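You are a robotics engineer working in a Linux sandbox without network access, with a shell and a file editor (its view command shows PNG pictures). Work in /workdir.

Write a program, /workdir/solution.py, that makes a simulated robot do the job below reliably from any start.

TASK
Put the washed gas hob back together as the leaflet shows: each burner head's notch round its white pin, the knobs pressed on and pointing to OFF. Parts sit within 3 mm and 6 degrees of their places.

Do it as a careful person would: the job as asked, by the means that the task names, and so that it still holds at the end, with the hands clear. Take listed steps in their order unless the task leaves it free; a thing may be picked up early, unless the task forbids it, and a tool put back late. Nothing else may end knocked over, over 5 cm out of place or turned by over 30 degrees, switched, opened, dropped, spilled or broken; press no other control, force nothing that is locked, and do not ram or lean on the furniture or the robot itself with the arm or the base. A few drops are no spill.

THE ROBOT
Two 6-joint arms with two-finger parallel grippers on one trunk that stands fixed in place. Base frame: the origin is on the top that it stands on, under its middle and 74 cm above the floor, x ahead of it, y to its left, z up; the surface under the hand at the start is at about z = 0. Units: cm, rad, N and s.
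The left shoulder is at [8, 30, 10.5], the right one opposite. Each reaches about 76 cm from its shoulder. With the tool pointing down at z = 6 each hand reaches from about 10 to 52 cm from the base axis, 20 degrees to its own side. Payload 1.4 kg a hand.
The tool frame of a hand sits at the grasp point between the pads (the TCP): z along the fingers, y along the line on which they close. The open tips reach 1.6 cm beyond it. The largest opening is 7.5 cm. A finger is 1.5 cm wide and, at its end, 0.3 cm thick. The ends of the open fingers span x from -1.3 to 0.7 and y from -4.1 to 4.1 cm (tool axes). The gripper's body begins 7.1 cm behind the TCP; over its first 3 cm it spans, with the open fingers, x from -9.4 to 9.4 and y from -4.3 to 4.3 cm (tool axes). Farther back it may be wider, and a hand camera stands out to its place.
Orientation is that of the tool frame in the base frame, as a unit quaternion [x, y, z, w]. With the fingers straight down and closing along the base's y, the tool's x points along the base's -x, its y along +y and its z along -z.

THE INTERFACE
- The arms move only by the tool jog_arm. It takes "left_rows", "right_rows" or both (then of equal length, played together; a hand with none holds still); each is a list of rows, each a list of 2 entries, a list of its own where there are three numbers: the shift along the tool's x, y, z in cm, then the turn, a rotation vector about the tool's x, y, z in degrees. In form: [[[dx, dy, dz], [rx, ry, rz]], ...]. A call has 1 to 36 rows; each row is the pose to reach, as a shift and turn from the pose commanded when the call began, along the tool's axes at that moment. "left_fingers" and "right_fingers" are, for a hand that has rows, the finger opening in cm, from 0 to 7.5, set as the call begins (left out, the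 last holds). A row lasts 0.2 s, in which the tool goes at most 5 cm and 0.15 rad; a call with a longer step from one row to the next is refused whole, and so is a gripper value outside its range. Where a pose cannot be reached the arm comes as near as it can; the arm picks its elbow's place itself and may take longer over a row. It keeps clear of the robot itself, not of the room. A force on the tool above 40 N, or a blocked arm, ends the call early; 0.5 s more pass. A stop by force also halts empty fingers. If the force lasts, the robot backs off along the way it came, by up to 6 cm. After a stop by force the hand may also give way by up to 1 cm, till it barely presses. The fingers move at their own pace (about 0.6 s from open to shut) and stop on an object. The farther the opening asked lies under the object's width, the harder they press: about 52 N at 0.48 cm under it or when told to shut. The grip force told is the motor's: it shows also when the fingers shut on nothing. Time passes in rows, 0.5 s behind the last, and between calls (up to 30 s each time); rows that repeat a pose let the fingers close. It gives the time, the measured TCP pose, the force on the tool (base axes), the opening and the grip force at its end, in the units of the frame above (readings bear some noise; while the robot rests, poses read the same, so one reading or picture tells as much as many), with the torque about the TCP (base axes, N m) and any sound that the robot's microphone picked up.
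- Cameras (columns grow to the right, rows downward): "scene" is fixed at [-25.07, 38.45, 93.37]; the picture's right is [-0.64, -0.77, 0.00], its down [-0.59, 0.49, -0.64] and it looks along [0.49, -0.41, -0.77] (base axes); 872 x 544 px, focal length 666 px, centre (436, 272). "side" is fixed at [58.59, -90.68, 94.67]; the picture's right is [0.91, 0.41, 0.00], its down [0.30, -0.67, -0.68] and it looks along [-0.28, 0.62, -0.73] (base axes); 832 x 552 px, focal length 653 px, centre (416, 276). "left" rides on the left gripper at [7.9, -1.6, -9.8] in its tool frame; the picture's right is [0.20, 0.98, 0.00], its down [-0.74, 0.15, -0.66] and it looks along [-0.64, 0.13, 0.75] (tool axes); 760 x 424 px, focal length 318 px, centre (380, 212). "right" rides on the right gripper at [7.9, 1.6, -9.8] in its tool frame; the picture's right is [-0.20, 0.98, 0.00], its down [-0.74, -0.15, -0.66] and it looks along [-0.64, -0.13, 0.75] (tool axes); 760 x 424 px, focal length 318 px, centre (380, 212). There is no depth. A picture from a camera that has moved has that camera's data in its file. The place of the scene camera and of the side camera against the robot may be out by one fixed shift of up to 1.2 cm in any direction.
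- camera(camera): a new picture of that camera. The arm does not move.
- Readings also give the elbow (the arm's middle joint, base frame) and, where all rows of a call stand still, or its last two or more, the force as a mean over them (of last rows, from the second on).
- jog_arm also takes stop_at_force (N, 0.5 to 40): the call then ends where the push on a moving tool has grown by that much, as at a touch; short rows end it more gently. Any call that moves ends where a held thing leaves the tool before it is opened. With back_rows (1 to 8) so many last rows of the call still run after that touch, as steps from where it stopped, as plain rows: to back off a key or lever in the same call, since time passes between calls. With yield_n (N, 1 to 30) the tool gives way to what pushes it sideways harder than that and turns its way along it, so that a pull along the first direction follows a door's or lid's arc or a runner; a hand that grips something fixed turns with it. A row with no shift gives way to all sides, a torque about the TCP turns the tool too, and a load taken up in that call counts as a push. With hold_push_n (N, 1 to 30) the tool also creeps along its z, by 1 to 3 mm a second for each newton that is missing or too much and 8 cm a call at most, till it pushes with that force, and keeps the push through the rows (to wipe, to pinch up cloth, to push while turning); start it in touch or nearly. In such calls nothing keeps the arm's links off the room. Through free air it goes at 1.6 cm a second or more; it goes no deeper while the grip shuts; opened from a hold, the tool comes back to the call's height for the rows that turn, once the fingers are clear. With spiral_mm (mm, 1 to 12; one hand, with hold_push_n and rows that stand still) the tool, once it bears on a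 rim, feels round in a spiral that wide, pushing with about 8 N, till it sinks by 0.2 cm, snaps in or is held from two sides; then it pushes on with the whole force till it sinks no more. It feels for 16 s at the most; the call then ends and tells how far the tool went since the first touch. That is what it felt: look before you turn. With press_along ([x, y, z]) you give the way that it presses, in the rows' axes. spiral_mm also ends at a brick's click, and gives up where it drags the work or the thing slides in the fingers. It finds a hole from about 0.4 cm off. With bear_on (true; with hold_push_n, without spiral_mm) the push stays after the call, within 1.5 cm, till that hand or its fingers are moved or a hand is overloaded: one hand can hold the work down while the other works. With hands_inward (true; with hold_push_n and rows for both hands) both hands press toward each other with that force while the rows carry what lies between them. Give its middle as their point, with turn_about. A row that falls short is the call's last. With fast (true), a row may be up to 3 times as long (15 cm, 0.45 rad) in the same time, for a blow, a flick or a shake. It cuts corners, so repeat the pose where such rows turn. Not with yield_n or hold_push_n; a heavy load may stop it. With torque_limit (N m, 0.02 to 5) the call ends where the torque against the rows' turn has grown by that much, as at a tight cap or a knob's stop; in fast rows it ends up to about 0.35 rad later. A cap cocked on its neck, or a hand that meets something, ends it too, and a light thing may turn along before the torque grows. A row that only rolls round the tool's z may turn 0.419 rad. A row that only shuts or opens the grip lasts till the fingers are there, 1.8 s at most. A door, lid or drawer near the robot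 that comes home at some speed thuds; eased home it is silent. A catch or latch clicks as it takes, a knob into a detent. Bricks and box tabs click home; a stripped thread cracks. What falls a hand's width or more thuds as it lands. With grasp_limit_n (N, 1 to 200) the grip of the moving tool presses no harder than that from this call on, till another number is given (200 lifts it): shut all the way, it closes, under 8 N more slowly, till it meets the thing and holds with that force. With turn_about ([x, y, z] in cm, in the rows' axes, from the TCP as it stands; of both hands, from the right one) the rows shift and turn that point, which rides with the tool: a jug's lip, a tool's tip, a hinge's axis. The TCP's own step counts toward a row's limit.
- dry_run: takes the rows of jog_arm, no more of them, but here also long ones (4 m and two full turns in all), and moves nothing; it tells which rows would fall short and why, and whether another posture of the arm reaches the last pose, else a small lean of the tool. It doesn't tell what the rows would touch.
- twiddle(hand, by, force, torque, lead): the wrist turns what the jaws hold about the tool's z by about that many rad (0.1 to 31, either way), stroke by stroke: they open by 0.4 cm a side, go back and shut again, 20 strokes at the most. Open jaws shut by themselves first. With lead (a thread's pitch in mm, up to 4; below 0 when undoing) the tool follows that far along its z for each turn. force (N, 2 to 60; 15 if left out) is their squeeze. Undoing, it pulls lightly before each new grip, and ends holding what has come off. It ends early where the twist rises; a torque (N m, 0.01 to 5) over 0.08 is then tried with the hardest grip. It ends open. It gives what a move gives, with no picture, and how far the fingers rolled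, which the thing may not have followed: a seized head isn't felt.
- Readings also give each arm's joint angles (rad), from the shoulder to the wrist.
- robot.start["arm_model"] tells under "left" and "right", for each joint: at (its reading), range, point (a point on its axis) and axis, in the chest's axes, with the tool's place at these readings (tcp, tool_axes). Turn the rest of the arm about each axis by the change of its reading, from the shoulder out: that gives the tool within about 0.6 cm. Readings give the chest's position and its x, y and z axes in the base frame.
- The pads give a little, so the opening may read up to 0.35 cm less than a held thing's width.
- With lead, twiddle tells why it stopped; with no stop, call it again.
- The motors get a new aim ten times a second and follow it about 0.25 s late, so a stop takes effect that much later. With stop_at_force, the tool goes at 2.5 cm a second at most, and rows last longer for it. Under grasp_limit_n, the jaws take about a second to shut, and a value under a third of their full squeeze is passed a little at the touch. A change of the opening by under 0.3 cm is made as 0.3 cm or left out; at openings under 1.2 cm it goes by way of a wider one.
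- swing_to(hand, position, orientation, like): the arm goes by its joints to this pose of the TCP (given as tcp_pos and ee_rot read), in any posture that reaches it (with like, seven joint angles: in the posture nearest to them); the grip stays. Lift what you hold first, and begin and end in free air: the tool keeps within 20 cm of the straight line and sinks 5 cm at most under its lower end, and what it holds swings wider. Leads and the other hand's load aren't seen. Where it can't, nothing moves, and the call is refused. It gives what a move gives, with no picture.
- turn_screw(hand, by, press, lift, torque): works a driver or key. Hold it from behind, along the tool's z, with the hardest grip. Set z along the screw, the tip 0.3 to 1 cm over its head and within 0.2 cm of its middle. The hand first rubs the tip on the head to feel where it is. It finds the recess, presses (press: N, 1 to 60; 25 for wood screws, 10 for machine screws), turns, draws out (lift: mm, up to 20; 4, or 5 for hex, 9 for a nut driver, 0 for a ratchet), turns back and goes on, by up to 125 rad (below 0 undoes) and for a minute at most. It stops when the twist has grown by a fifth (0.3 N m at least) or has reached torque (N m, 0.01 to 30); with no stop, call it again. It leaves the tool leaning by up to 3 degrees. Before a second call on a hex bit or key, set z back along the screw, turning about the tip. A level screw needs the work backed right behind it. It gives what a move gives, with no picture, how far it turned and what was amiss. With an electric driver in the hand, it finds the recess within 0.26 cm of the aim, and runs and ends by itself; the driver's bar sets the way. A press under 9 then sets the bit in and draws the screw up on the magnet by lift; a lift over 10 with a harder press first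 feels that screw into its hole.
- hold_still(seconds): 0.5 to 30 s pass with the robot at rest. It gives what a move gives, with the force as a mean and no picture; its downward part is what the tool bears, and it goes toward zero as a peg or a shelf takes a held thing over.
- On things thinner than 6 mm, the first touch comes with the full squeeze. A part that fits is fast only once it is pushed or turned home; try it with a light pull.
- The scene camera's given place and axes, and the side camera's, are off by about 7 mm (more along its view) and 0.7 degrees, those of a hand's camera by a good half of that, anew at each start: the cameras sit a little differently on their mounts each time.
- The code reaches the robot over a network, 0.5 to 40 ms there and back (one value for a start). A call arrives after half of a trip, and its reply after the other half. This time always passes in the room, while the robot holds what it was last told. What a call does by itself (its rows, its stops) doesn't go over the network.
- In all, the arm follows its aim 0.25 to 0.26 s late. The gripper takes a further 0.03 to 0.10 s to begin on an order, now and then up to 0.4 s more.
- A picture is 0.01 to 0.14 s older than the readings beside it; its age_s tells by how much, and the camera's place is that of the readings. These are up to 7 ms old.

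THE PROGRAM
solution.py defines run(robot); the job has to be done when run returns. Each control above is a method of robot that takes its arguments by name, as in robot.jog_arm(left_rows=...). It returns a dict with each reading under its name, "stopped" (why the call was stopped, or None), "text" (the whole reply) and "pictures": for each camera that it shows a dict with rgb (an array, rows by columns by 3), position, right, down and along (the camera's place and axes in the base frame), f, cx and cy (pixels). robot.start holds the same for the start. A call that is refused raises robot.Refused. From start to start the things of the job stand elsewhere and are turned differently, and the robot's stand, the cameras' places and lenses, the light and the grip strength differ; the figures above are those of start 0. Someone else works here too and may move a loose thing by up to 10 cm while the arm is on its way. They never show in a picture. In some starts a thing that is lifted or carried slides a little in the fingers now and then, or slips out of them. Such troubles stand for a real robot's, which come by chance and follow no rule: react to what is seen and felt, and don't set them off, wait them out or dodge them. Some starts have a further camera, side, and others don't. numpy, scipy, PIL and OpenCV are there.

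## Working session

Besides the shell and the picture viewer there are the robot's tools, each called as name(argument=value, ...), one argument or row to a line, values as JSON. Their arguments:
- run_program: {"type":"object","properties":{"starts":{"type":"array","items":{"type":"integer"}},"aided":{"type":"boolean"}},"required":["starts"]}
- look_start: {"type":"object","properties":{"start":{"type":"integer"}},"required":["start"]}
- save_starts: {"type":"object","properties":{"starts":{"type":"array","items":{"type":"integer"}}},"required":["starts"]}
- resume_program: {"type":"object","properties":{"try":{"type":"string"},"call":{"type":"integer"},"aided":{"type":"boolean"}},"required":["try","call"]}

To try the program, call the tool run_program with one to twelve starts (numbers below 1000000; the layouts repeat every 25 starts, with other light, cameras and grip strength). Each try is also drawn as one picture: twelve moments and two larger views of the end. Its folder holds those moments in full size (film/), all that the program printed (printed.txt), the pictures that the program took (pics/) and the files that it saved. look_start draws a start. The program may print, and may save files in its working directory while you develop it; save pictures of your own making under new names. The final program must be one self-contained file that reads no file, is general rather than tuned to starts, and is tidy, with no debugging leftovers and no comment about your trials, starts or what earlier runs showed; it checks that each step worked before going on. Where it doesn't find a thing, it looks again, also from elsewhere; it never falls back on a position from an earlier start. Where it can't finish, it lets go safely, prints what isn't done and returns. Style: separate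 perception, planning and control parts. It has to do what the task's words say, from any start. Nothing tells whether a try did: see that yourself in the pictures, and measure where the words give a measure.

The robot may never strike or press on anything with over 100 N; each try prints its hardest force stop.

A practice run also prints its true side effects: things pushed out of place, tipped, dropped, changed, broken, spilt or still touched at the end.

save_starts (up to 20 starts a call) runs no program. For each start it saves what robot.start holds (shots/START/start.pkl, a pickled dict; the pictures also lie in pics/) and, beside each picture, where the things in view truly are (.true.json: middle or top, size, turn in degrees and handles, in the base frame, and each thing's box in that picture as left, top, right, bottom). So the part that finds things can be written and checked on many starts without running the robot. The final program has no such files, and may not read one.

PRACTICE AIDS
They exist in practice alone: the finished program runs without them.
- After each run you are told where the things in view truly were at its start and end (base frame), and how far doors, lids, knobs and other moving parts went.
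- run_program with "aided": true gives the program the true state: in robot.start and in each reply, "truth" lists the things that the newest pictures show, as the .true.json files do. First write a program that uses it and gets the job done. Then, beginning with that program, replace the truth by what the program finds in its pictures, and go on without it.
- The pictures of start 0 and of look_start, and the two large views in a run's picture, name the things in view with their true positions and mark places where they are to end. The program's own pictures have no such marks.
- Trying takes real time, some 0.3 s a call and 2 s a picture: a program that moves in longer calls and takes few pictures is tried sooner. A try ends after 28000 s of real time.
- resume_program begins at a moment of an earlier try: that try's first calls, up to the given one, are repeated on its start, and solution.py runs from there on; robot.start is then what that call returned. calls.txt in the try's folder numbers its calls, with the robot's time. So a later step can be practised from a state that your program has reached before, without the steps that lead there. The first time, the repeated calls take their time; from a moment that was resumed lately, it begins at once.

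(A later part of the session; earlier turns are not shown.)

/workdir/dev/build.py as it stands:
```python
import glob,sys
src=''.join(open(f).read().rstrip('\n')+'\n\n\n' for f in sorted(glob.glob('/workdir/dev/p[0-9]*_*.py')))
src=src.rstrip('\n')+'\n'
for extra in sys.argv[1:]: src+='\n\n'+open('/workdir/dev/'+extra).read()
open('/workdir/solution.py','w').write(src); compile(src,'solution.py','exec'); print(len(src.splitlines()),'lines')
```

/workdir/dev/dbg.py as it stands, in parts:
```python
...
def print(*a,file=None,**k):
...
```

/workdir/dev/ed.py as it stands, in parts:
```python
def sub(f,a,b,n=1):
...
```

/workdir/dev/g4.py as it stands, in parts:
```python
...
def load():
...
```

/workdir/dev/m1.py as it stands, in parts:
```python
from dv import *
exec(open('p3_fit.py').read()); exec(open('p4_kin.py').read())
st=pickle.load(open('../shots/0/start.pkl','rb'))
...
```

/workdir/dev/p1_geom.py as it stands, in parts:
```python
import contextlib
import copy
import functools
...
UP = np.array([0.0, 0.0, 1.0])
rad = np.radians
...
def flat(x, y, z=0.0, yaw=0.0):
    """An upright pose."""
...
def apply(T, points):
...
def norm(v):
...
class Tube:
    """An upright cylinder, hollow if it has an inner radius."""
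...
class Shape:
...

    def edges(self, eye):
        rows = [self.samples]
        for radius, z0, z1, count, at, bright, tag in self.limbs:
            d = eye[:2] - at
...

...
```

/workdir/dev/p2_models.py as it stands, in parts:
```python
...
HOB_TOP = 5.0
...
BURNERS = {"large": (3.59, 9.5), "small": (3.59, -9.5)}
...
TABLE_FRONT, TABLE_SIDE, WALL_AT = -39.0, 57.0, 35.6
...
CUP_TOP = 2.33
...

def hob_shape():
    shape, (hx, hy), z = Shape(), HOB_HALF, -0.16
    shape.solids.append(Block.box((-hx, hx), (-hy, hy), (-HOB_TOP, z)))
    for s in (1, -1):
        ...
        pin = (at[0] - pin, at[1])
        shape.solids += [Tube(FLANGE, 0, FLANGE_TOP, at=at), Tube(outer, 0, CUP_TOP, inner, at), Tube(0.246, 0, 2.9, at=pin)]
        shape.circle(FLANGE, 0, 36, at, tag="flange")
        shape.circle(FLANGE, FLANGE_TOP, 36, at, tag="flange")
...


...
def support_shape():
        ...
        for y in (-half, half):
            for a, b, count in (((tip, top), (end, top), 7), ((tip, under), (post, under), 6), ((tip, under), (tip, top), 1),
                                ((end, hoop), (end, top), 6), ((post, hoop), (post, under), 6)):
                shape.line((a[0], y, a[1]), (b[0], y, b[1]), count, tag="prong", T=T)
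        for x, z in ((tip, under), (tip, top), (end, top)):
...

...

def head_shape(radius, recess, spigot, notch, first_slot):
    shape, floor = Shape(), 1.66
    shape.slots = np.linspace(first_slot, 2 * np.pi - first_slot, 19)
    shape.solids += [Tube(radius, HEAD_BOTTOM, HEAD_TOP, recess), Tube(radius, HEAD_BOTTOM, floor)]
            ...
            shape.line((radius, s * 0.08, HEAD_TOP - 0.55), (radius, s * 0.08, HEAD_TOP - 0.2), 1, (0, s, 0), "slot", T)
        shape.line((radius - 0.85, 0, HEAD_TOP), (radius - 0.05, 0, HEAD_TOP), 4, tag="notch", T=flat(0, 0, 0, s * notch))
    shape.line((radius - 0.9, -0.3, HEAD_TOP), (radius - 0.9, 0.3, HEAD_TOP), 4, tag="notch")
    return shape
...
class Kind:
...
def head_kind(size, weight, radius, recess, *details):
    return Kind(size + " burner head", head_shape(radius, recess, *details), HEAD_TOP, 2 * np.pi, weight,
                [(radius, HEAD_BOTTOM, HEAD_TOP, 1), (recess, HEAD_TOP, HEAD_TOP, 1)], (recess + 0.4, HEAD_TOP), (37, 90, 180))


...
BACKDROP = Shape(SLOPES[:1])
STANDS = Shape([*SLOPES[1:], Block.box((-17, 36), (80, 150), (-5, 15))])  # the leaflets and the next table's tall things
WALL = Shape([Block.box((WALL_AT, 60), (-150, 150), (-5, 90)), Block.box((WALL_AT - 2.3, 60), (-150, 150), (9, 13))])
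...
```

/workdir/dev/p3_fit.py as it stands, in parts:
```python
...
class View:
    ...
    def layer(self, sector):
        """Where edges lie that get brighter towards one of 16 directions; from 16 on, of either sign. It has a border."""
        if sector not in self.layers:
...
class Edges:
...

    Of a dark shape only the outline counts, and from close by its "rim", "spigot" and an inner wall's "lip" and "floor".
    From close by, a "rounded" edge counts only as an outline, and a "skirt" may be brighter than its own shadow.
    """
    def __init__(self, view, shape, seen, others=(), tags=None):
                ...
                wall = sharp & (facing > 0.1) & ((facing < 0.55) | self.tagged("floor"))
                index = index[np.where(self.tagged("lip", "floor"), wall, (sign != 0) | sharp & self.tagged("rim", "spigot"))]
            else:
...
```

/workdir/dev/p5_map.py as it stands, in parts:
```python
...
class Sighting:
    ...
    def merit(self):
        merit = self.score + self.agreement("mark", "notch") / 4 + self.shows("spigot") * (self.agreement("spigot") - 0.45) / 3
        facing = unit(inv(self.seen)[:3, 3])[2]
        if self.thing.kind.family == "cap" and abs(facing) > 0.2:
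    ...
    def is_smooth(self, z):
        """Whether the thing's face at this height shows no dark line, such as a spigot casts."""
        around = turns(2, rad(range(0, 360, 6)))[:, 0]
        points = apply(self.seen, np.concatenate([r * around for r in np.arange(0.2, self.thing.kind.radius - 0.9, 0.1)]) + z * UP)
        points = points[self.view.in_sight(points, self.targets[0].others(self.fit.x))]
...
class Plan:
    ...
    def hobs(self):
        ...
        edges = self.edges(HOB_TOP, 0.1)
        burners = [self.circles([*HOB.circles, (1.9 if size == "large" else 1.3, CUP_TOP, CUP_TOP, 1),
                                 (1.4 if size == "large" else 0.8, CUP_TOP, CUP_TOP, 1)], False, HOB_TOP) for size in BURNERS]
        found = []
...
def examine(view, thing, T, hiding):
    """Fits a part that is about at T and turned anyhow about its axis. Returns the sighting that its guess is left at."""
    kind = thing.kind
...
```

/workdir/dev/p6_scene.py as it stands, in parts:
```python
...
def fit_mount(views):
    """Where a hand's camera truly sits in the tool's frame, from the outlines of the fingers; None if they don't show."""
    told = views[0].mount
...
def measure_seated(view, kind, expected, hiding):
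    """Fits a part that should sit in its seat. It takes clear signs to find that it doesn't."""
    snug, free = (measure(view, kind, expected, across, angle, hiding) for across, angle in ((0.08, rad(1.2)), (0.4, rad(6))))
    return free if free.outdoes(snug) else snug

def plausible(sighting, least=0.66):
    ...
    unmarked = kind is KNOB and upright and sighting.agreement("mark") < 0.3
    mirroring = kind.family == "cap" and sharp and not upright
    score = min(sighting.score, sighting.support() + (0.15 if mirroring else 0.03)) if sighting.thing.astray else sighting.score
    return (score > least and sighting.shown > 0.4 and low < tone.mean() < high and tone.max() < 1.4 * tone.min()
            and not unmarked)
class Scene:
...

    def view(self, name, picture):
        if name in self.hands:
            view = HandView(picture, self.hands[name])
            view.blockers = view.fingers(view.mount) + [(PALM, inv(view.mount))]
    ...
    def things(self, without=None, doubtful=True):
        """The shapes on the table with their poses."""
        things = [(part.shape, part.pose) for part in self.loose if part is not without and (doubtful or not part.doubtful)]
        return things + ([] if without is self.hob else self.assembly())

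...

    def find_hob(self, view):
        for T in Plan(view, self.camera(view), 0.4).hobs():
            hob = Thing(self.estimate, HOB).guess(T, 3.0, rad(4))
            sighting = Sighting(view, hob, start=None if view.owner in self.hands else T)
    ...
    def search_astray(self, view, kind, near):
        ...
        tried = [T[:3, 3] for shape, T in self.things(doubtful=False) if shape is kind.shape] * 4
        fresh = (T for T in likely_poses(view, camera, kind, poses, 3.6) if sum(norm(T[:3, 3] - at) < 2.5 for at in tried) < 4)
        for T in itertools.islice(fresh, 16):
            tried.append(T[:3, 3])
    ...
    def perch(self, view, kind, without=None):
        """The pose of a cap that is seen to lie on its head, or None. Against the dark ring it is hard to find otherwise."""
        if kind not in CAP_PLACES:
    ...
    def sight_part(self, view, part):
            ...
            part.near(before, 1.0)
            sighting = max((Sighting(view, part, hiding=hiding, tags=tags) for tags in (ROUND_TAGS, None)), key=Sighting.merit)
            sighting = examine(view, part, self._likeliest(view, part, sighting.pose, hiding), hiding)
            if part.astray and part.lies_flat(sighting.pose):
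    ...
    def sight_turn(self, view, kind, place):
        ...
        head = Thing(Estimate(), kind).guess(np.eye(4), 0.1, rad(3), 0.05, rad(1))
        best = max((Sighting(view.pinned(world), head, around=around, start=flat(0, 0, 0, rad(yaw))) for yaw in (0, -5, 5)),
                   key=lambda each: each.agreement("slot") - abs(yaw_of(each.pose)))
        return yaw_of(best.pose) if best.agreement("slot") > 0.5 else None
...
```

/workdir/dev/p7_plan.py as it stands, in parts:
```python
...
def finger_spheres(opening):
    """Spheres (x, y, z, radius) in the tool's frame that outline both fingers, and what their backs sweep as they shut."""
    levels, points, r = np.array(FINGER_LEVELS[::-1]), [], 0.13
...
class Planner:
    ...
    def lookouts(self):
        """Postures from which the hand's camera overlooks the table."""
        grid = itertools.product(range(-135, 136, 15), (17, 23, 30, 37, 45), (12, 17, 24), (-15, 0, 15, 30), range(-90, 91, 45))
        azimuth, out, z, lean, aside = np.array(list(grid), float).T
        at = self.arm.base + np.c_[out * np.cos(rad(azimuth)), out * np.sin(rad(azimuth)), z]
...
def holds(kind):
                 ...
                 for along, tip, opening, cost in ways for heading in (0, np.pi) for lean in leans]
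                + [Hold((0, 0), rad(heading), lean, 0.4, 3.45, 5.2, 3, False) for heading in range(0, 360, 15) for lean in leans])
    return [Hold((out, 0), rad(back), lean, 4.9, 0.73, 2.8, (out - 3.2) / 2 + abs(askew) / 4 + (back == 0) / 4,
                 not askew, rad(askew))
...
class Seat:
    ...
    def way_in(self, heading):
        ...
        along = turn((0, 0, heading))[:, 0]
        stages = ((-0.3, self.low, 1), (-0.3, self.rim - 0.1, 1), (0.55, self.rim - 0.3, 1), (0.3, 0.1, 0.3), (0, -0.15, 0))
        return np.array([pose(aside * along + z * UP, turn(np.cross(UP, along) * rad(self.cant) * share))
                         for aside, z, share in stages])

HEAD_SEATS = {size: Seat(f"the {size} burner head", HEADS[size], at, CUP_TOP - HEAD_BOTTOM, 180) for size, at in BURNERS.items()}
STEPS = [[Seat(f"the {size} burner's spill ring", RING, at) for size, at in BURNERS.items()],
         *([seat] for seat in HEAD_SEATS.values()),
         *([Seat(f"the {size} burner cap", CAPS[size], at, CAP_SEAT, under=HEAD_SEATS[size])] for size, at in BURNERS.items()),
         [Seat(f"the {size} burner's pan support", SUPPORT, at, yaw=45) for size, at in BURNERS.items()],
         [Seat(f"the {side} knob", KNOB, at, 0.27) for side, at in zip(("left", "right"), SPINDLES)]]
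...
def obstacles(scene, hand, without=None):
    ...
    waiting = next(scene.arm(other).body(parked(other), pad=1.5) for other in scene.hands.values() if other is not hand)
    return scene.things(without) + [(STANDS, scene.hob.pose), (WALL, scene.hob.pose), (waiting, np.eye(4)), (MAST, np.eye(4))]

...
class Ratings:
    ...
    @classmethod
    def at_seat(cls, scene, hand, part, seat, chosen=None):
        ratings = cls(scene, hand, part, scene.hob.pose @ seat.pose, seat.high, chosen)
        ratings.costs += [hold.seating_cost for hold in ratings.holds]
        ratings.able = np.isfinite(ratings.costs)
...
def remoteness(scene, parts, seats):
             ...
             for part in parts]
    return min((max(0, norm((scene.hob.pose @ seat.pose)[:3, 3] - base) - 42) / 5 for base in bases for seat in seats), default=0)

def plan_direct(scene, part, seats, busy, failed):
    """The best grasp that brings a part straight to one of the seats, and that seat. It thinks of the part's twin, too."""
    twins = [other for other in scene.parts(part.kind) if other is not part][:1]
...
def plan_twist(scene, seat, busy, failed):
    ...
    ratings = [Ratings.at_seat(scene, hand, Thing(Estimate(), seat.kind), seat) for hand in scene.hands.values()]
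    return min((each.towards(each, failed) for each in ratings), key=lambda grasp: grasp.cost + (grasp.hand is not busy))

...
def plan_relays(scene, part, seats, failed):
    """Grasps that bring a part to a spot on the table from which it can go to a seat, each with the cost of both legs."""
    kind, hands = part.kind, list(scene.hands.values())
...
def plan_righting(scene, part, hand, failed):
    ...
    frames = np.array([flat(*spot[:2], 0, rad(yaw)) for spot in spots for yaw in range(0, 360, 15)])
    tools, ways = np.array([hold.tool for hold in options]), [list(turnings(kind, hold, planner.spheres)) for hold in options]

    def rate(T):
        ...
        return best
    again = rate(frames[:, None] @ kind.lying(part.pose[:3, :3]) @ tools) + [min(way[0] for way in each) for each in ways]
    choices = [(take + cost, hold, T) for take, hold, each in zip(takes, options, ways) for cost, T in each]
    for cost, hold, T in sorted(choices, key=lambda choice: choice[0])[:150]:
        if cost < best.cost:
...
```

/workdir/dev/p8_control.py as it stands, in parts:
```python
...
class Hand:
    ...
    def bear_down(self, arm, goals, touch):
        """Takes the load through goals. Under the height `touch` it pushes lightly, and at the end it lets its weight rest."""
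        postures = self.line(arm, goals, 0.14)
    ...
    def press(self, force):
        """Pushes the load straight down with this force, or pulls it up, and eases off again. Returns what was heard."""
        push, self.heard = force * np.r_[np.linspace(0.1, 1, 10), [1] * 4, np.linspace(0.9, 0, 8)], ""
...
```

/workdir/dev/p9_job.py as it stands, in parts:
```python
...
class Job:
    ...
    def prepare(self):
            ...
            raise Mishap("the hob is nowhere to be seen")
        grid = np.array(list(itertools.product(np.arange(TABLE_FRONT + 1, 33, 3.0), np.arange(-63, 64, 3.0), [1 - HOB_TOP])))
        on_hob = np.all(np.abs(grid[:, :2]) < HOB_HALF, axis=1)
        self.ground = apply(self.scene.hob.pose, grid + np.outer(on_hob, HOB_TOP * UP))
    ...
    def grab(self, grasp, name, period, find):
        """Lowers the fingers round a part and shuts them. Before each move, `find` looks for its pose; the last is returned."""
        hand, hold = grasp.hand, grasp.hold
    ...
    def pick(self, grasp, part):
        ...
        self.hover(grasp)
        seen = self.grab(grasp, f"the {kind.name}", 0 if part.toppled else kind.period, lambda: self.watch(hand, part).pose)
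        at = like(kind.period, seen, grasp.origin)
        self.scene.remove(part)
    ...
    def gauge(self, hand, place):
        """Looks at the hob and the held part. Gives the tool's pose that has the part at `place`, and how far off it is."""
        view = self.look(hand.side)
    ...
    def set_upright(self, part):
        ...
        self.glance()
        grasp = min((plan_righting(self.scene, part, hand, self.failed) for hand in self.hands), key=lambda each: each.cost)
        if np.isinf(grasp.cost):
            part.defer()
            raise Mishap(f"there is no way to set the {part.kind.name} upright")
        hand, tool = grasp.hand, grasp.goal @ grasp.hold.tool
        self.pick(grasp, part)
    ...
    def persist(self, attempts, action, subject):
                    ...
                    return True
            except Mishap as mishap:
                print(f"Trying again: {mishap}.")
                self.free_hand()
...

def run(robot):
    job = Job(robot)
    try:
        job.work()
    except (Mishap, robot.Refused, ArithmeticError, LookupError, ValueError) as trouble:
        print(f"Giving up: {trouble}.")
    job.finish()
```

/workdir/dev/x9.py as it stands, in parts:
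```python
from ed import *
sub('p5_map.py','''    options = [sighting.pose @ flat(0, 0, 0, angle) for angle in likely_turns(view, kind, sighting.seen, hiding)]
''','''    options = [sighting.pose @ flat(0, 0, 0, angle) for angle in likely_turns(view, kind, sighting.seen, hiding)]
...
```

```bash
cd /workdir/dev; cat > e2.py <<'EOF'
from ed import *
f='p1_geom.py'
sub(f,'import contextlib\n','''"""Puts a washed gas hob back together: spill rings, burner heads, caps, pan supports and knobs, in that order.

Perception  fits edge models of the hob and its parts to the pictures. One joint estimate holds where the things
            are and how the cameras and the arms err; every look improves it.
Planning    rates ways to hold a part, at its place on the table and at its seat, and finds free paths.
Control     drives an arm's soft joints: long moves, fine moves, bearing down and pressing.
The job     fetches each part, lines it up by the hand's camera, works it in, lets go and sees that it sits right.
            After a mishap it frees the hand, looks again and tries another way.
"""
import contextlib
''')
sub(f,'''    def edges(self, eye):
''','''    def edges(self, eye):
        """The edge samples for a viewer at this place."""
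''')
f='p2_models.py'
sub(f,'''Tube(outer, 0, CUP_TOP, inner, at), Tube(0.246''','''Tube(outer, 0, CUP_TOP, inner, at),
                         Tube(0.246''')
sub(f,'''            for a, b, count in (((tip, top), (end, top), 7), ((tip, under), (post, under), 6), ((tip, under), (tip, top), 1),
                                ((end, hoop), (end, top), 6), ((post, hoop), (post, under), 6)):''',
'''            for a, b, count in (((tip, top), (end, top), 7), ((tip, under), (post, under), 6),
                                ((tip, under), (tip, top), 1), ((end, hoop), (end, top), 6),
                                ((post, hoop), (post, under), 6)):''')
sub(f,'''4, tag="notch", T=flat(0, 0, 0, s * notch))''','''4, tag="notch",
                   T=flat(0, 0, 0, s * notch))''')
sub(f,'''(recess, HEAD_TOP, HEAD_TOP, 1)], (recess + 0.4''','''(recess, HEAD_TOP, HEAD_TOP, 1)],
                (recess + 0.4''')
sub(f,'''  # the leaflets and the next table's tall things''','''  # the leaflets and other tall things''')
sub(f,'''def hob_shape():
''','''def hob_shape():
    """The bare hob: its body, the burners' cups with their pins, the spindles and the dots of the dials."""
''')
sub(f,'''def head_shape(radius, recess, spigot, notch, first_slot):
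''','''def head_shape(radius, recess, spigot, notch, first_slot):
    """`notch` is half the angle that the notch spans, `first_slot` the angle from it to the nearest flame slot."""
''')
f='p3_fit.py'
sub(f,'''"""Where edges lie that get brighter towards one of 16 directions; from 16 on, of either sign. It has a border."""''',
 '''"""A bordered map of the edges that get brighter towards one of 16 directions; from 16 on, of either sign."""''')
sub(f,'''    Of a dark shape only the outline counts, and from close by its "rim", "spigot" and an inner wall's "lip" and "floor".
    From close by, a "rounded" edge counts only as an outline, and a "skirt" may be brighter than its own shadow.''',
'''    Of a dark shape only the outline counts, and from close by its "rim", its "spigot" and an inner wall's "lip" and
    "floor". From close by, a "rounded" edge counts only as an outline, and a "skirt" may be brighter than its shadow.''')
sub(f,'''                index = index[np.where(self.tagged("lip", "floor"), wall, (sign != 0) | sharp & self.tagged("rim", "spigot"))]''',
'''                outline = (sign != 0) | sharp & self.tagged("rim", "spigot")
                index = index[np.where(self.tagged("lip", "floor"), wall, outline)]''')
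f='p5_map.py'
sub(f,'''        merit = self.score + self.agreement("mark", "notch") / 4 + self.shows("spigot") * (self.agreement("spigot") - 0.45) / 3
''','''        """The score, with extra weight on the details that tell how the thing is turned and which side is up."""
        merit = self.score + self.agreement("mark", "notch") / 4
        merit += self.shows("spigot") * (self.agreement("spigot") - 0.45) / 3
''')
sub(f,'''        around = turns(2, rad(range(0, 360, 6)))[:, 0]
        points = apply(self.seen, np.concatenate([r * around for r in np.arange(0.2, self.thing.kind.radius - 0.9, 0.1)]) + z * UP)''',
'''        around, radii = turns(2, rad(range(0, 360, 6)))[:, 0], np.arange(0.2, self.thing.kind.radius - 0.9, 0.1)
        points = apply(self.seen, np.concatenate([r * around for r in radii]) + z * UP)''')
sub(f,'''        burners = [self.circles([*HOB.circles, (1.9 if size == "large" else 1.3, CUP_TOP, CUP_TOP, 1),
                                 (1.4 if size == "large" else 0.8, CUP_TOP, CUP_TOP, 1)], False, HOB_TOP) for size in BURNERS]''',
'''        burners = [self.circles([*HOB.circles, *((radius, CUP_TOP, CUP_TOP, 1) for radius in cup)], False, HOB_TOP)
                   for cup in ((1.9, 1.4), (1.3, 0.8))]''')
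sub(f,'''"""Fits a part that is about at T and turned anyhow about its axis. Returns the sighting that its guess is left at."""''',
 '''"""Fits a part that is about at T and turned anyhow about its axis. Its guess is left at the returned sighting."""''')
f='p6_scene.py'
sub(f,'''"""Where a hand's camera truly sits in the tool's frame, from the outlines of the fingers; None if they don't show."""''',
 '''"""Where a hand's camera truly sits in the tool's frame, from the fingers' outlines; None if they don't show."""''')
sub(f,'''    snug, free = (measure(view, kind, expected, across, angle, hiding) for across, angle in ((0.08, rad(1.2)), (0.4, rad(6))))
''','''    snug = measure(view, kind, expected, 0.08, rad(1.2), hiding)
    free = measure(view, kind, expected, 0.4, rad(6), hiding)
''')
sub(f,'''    mirroring = kind.family == "cap" and sharp and not upright
    score = min(sighting.score, sighting.support() + (0.15 if mirroring else 0.03)) if sighting.thing.astray else sighting.score
''','''    mirroring, score = kind.family == "cap" and sharp and not upright, sighting.score
    if sighting.thing.astray:
        score = min(score, sighting.support() + (0.15 if mirroring else 0.03))
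''')
sub(f,'''for part in self.loose if part is not without and (doubtful''','''for part in self.loose
                  if part is not without and (doubtful''')
sub(f,'''kind, poses, 3.6) if sum(''','''kind, poses, 3.6)
                 if sum(''')
sub(f,'''"""The pose of a cap that is seen to lie on its head, or None. Against the dark ring it is hard to find otherwise."""''',
 '''"""The pose of a cap that is seen to lie on its head, or None. The dark ring hides it from a wider search."""''')
sub(f,'''            sighting = max((Sighting(view, part, hiding=hiding, tags=tags) for tags in (ROUND_TAGS, None)), key=Sighting.merit)
            sighting = examine(view, part, self._likeliest(view, part, sighting.pose, hiding), hiding)''',
'''            rough = max((Sighting(view, part, hiding=hiding, tags=tags) for tags in (ROUND_TAGS, None)),
                        key=Sighting.merit)
            sighting = examine(view, part, self._likeliest(view, part, rough.pose, hiding), hiding)''')
sub(f,'''        best = max((Sighting(view.pinned(world), head, around=around, start=flat(0, 0, 0, rad(yaw))) for yaw in (0, -5, 5)),
                   key=lambda''','''        best = max((Sighting(view.pinned(world), head, around=around, start=flat(0, 0, 0, rad(yaw)))
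                    for yaw in (0, -5, 5)), key=lambda''')
sub(f,'''    def view(self, name, picture):
''','''    def view(self, name, picture):
        """A view of a camera's picture that knows what the robot itself hides in it."""
''')
sub(f,'''    def find_hob(self, view):
''','''    def find_hob(self, view):
        """Searches a whole view for the hob, and keeps it if it fits well."""
''')
f='p7_plan.py'
sub(f,'''"""Spheres (x, y, z, radius) in the tool's frame that outline both fingers, and what their backs sweep as they shut."""''',
 '''"""Spheres (x, y, z, radius) in the tool's frame that outline the fingers and what their backs sweep in shutting."""''')
sub(f,'''(12, 17, 24), (-15, 0, 15, 30), range(-90, 91, 45))''','''(12, 17, 24), (-15, 0, 15, 30),
                                 range(-90, 91, 45))''')
sub(f,'''5.2, 3, False) for heading''','''5.2, 3, False)
                   for heading''')
sub(f,'''(0.55, self.rim - 0.3, 1), (0.3, 0.1, 0.3), (0, -0.15, 0))''','''(0.55, self.rim - 0.3, 1),
                  (0.3, 0.1, 0.3), (0, -0.15, 0))''')
sub(f,'''CUP_TOP - HEAD_BOTTOM, 180) for size''','''CUP_TOP - HEAD_BOTTOM, 180)
              for size''')
sub(f,'''under=HEAD_SEATS[size])] for size''','''under=HEAD_SEATS[size])]
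           for size''')
sub(f,'''    return scene.things(without) + [(STANDS, scene.hob.pose), (WALL, scene.hob.pose), (waiting, np.eye(4)), (MAST, np.eye(4))]''',
'''    fixed = [(STANDS, scene.hob.pose), (WALL, scene.hob.pose), (waiting, np.eye(4)), (MAST, np.eye(4))]
    return scene.things(without) + fixed''')
sub(f,'''    return min((max(0, norm((scene.hob.pose @ seat.pose)[:3, 3] - base) - 42) / 5 for base in bases for seat in seats), default=0)''',
'''    reaches = [norm((scene.hob.pose @ seat.pose)[:3, 3] - base) for base in bases for seat in seats]
    return max(0, min(reaches, default=0) - 42) / 5''')
sub(f,'''"""The best grasp that brings a part straight to one of the seats, and that seat. It thinks of the part's twin, too."""''',
 '''"""The best grasp that brings a part straight to one of the seats, and that seat. Its twin is thought of, too."""''')
sub(f,'''    return min((each.towards(each, failed) for each in ratings), key=lambda grasp: grasp.cost + (grasp.hand is not busy))''',
'''    grasps = [each.towards(each, failed) for each in ratings]
    return min(grasps, key=lambda grasp: grasp.cost + (grasp.hand is not busy))''')
sub(f,'''"""Grasps that bring a part to a spot on the table from which it can go to a seat, each with the cost of both legs."""''',
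 '''"""Grasps that bring a part to a spot on the table from which it can go to a seat, with the cost of both legs."""''')
sub(f,'''    tools, ways = np.array([hold.tool for hold in options]), [list(turnings(kind, hold, planner.spheres)) for hold in options]
''','''    tools = np.array([hold.tool for hold in options])
    ways = [list(turnings(kind, hold, planner.spheres)) for hold in options]
''')
sub(f,'''    again = rate(frames[:, None] @ kind.lying(part.pose[:3, :3]) @ tools) + [min(way[0] for way in each) for each in ways]
''','''    again = rate(frames[:, None] @ kind.lying(part.pose[:3, :3]) @ tools)
    again += [min(way[0] for way in each) for each in ways]
''')
sub(f,'''    def at_seat(cls, scene, hand, part, seat, chosen=None):
''','''    def at_seat(cls, scene, hand, part, seat, chosen=None):
        """The same with the part in a seat, allowing for how well each hold suits the seating."""
''')
f='p8_control.py'
sub(f,'''"""Takes the load through goals. Under the height `touch` it pushes lightly, and at the end it lets its weight rest."""''',
 '''"""Takes the load through goals. Under the height `touch` it pushes lightly; at the end its weight rests."""''')
sub(f,'''"""Pushes the load straight down with this force, or pulls it up, and eases off again. Returns what was heard."""''',
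 '''"""Pushes the load straight down with this force, or pulls it up, and eases off. Returns what was heard."""''')
f='p9_job.py'
sub(f,'''        grid = np.array(list(itertools.product(np.arange(TABLE_FRONT + 1, 33, 3.0), np.arange(-63, 64, 3.0), [1 - HOB_TOP])))
''','''        grid = np.array([(x, y, 1 - HOB_TOP) for x in np.arange(TABLE_FRONT + 1, 33, 3) for y in range(-63, 64, 3)])
''')
sub(f,'''"""Lowers the fingers round a part and shuts them. Before each move, `find` looks for its pose; the last is returned."""''',
 '''"""Lowers the fingers round a part and shuts them. Returns its pose, which `find` looks for before each move."""''')
sub(f,'''        seen = self.grab(grasp, f"the {kind.name}", 0 if part.toppled else kind.period, lambda: self.watch(hand, part).pose)
''','''        period = 0 if part.toppled else kind.period
        seen = self.grab(grasp, f"the {kind.name}", period, lambda: self.watch(hand, part).pose)
''')
sub(f,'''"""Looks at the hob and the held part. Gives the tool's pose that has the part at `place`, and how far off it is."""''',
 '''"""Looks at the hob and the load. Gives the tool's pose that has the load at `place`, and how far off it is."""''')
sub(f,'''for hand in self.hands), key=lambda each: each.cost)
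        if np.isinf(grasp.cost):
            part.defer()
            raise Mishap(f"there is no way to set''','''for hand in self.hands),
                    key=lambda each: each.cost)
        if np.isinf(grasp.cost):
            part.defer()
            raise Mishap(f"there is no way to set''')
sub(f,'''            except Mishap as mishap:
                print(f"Trying again: {mishap}.")''','''            except (Mishap, np.linalg.LinAlgError) as mishap:
                print(f"Trying again: {mishap}.")''')
sub(f,'''def run(robot):
    job = Job(robot)
    try:
        job.work()
    except (Mishap, robot.Refused, ArithmeticError, LookupError, ValueError) as trouble:
        print''','''def run(robot):
    """Does the job. Whatever goes wrong, it ends with the hands empty and drawn back."""
    job = Job(robot)
    try:
        job.work()
    except Exception as trouble:
        print''')
EOF
python3 e2.py && python3 build.py && awk 'length>120{print FILENAME":"FNR": "$0}' p*_*.py; ./py lint.py; cat dbg.py | head -80
```

```text
2681 lines
unused def run 2674
2682 lines; over 120: 0 over 125: 0 max 120
no docstring: ['ring_shape', 'support_shape', 'knob_shape', 'cap_shape', '_take']
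import pickle,time,traceback,resource
np.set_printoptions(suppress=True,linewidth=220,precision=2)
CAP=1500
class Rec:
    def __init__(s,robot): s.r=robot; s.start=robot.start; s.Refused=robot.Refused; s.log=[]; s.t=0; s.truth=None; s.npic=0
    def __getattr__(s,n):
        f=getattr(s.r,n)
        def g(**k):
            if s.t>CAP: raise RuntimeError('cap')
            try: r=f(**k)
            except s.Refused as e:
                say('REFUSED',n,e); s.log.append((n,k,str(e))); raise
            s.t=r.get('t',s.t); s.truth=r.get('truth',s.truth); s.npic+=n=='camera'
            if n=='jog_arm' and 'out of reach' in r['text']: say('SHORT',r['text'].split('can: ')[1].split('\n')[0])
            if r.get('stopped'): say('STOPPED',n,r['stopped'])
            for l in r['text'].split('\n'):
                if 'sound' in l or 'heard' in l or 'click' in l or 'thud' in l: say('SOUND',l)
            s.log.append((n,k,{a:({c:{x:y for x,y in p.items() if x!='rgb'} for c,p in b.items()} if a=='pictures' else b) for a,b in r.items()})); return r
        return g
_T0=time.time(); _R=None; _F=open('trace.txt','w'); _SNAP=[]
def say(*a):
    print('[%d c%d p%d t%.0f]'%(time.time()-_T0,len(_R.log),_R.npic,_R.t),*a,file=_F,flush=True)
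def fmt(v): return '(%.2f %.2f %.2f | %.1f %.1f %.1f)'%(*v[:3],*np.degrees(v[3:]))
def hook(owner,name,before=None,after=None):
    f=getattr(owner,name) if owner else globals()[name]
    def g(*a,**k):
        if before: before(*a,**k)
        try: r=f(*a,**k)
        except Mishap as e:
            if not hasattr(e,'told'): e.told=1; say('MISHAP in',name,e)
            raise
        if after: after(r,*a,**k)
        return r
    setattr(owner,name,g) if owner else globals().__setitem__(name,g)
def parts(sc): return ' '.join('%s%s(%.0f,%.0f)%.2f'%(p.kind.name[0],p.kind.family[:2]+'*'*p.astray,*p.pose[:2,3],p.merit) for p in sc.loose)
def sg(s): return s and 'sc %.2f n %d sur %.1f dbt %.2f'%(s.score,s.fit.count,s.surprise,s.doubt)
hook(Job,'prepare',after=lambda r,j: say('hob',fmt(twist(j.scene.hob.pose))))
hook(Job,'comb',after=lambda r,j,v: say('comb',v.owner,parts(j.scene)))
hook(Scene,'sight_turn',after=lambda r,*a: say('  head turn',r and '%.1f'%np.degrees(r),[(t['name'][0],t['yaw']) for t in _R.truth or [] if 'burner head' in t['name']])); hook(Job,'true_up'); hook(Job,'fetch')
hook(Job,'serve',lambda j,s: any(e in j.open_seats for e in s) and say('=== serve',s[0].name,'rss',resource.getrusage(0).ru_maxrss//1024,'cpu %.0f'%time.process_time()))
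hook(Job,'move')
hook(Job,'reach',after=lambda r,j,h,p,*a: r or say('NO PATH',h.side,p))
hook(Job,'recover',lambda j,h: say('RECOVER',h.side,h.load and h.load.name,'w',h.opening,'at',j.scene.arm(h).tool(h.q)[:3,3]))
hook(Hand,'press',lambda h,f: say('  press',f,np.round(h.nominal.effort(h.q,h.held[:3,3],-f),2)))
hook(Job,'inspect',after=lambda r,j,h,s,p: say('  inspect',r is not None and fmt(twist(inv(p)@r))))
hook(Job,'locate'); hook(Job,'free_hand'); hook(Job,'let_go',lambda j,h: say('LET GO')); hook(Job,'rise'); hook(Hand,'play')
hook(Job,'engage',after=lambda r,j,h: say('engage',h.side,np.degrees(j.scene.estimate.of(h.side)[:6]),j.scene.estimate.of(h.side)[6:]))
hook(Job,'watch',after=lambda r,j,h,p: say('  watch',p.kind.name,sg(r),fmt(twist(r.pose)),'in tool',fmt(twist(h.mount@r.seen))[:20]))
hook(Job,'pick',lambda j,g,p: say('pick',g.hand.side,'cost %.1f'%g.cost,'lean %.0f'%np.degrees(np.pi-tilt_of(g.hold.tool)),'at',g.hold.tool[:3,3],'open',g.hold.opening),
     lambda r,j,g,p: say('  held vs plan',fmt(twist(g.hold.tool@g.hand.held)),'width',g.hand.opening))
hook(Job,'gauge',after=lambda r,j,h,p: say('  gauge',fmt(r[1]),'lag',(h.nominal.tool(h.q)-h.nominal.tool(h.posture))[:3,3],'w',h.opening))
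hook(Hand,'bear_down',lambda h,a,g,t: say('  bear down',len(g)))
hook(Job,'insert',lambda j,h,s: say('insert',s.name))
hook(Job,'put_down',lambda j,h,s: say('put down',len(s),s[:1,:2,3]))
hook(Job,'confirm',after=lambda r,j,h,s,p: say('CONFIRMED',s.name,fmt(twist(inv(p)@j.scene.placed[-1][1]))))
hook(None,'measure',after=lambda r,v,k,e,*a: say('    measure',sg(r),fmt(twist(inv(e)@r.seen))))
hook(Scene,'sight_hob',after=lambda r,*a: say('    hob',sg(r)))
def state(j):
    sc=j.scene; things=([sc.hob] if sc.hob else [])+sc.loose
    own=[o if isinstance(o,str) else next((i for i,t in enumerate(things) if t is o),-1) for o in sc.estimate.owners]
    return dict(mean=sc.estimate.mean.copy(),cov=sc.estimate.covariance.astype(np.float64),owners=own,
        things=[{**{k:v for k,v in vars(t).items() if k not in('estimate','kind','shape')},'kind':t.kind.name} for t in things],
        hands={s:dict(q=h.q,mount=h.mount,opening=h.opening,load=h.load and h.load.name,held=h.held,posture=h.posture,aim=h.aim,bias=h.bias.copy(),hold=h.hold and dict(vars(h.hold))) for s,h in sc.hands.items()},
        lost=(j.lost and j.lost.name,j.lost_at),open=[s.name for s in j.open_seats],busy=j.busy and j.busy.side)
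def snap(r,j,name):
    sc=j.scene
    _SNAP.append(dict(state=state(j),pic=_R.npic,call=len(_R.log),name=name,truth=_R.truth,camera=sc.camera(r),hob=sc.hob and sc.hob.pose,
        placed=[(next(k.name for k in KINDS if k.shape is s),T) for s,T in sc.placed],
        hand=name in sc.hands and dict(q=r.q,mount=r.mount,opening=r.opening,load=sc.hands[name].load and sc.hands[name].load.name,held=sc.hands[name].held,errors=sc.estimate.of(name))))
hook(Job,'look',after=snap)
_run=run
def run(robot):
    global _R
    _R=Rec(robot)
    try: _run(_R)
    except Exception: say(traceback.format_exc()); print('EXC',traceback.format_exc()[-300:])
    finally: say('end','rss',resource.getrusage(0).ru_maxrss//1024,'cpu %.0f'%time.process_time()); pickle.dump((_R.log,_SNAP),open('log.pkl','wb'))
def print(*a,file=None,**k):
    _F.write(' '.join(map(str,a))+'\n') if file else _F.write('[0 c0 p0 t0] PRINT '+' '.join(map(str,a))+'\n'); _F.flush()
```

```bash
cd /workdir/dev; python3 build.py dbg.py; python3 -c "
import importlib.util
s=importlib.util.spec_from_file_location('m','/workdir/solution.py'); m=importlib.util.module_from_spec(s); s.loader.exec_module(m); print('ok')"; rm -f trace.txt
```

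```text
2762 lines
ok
```

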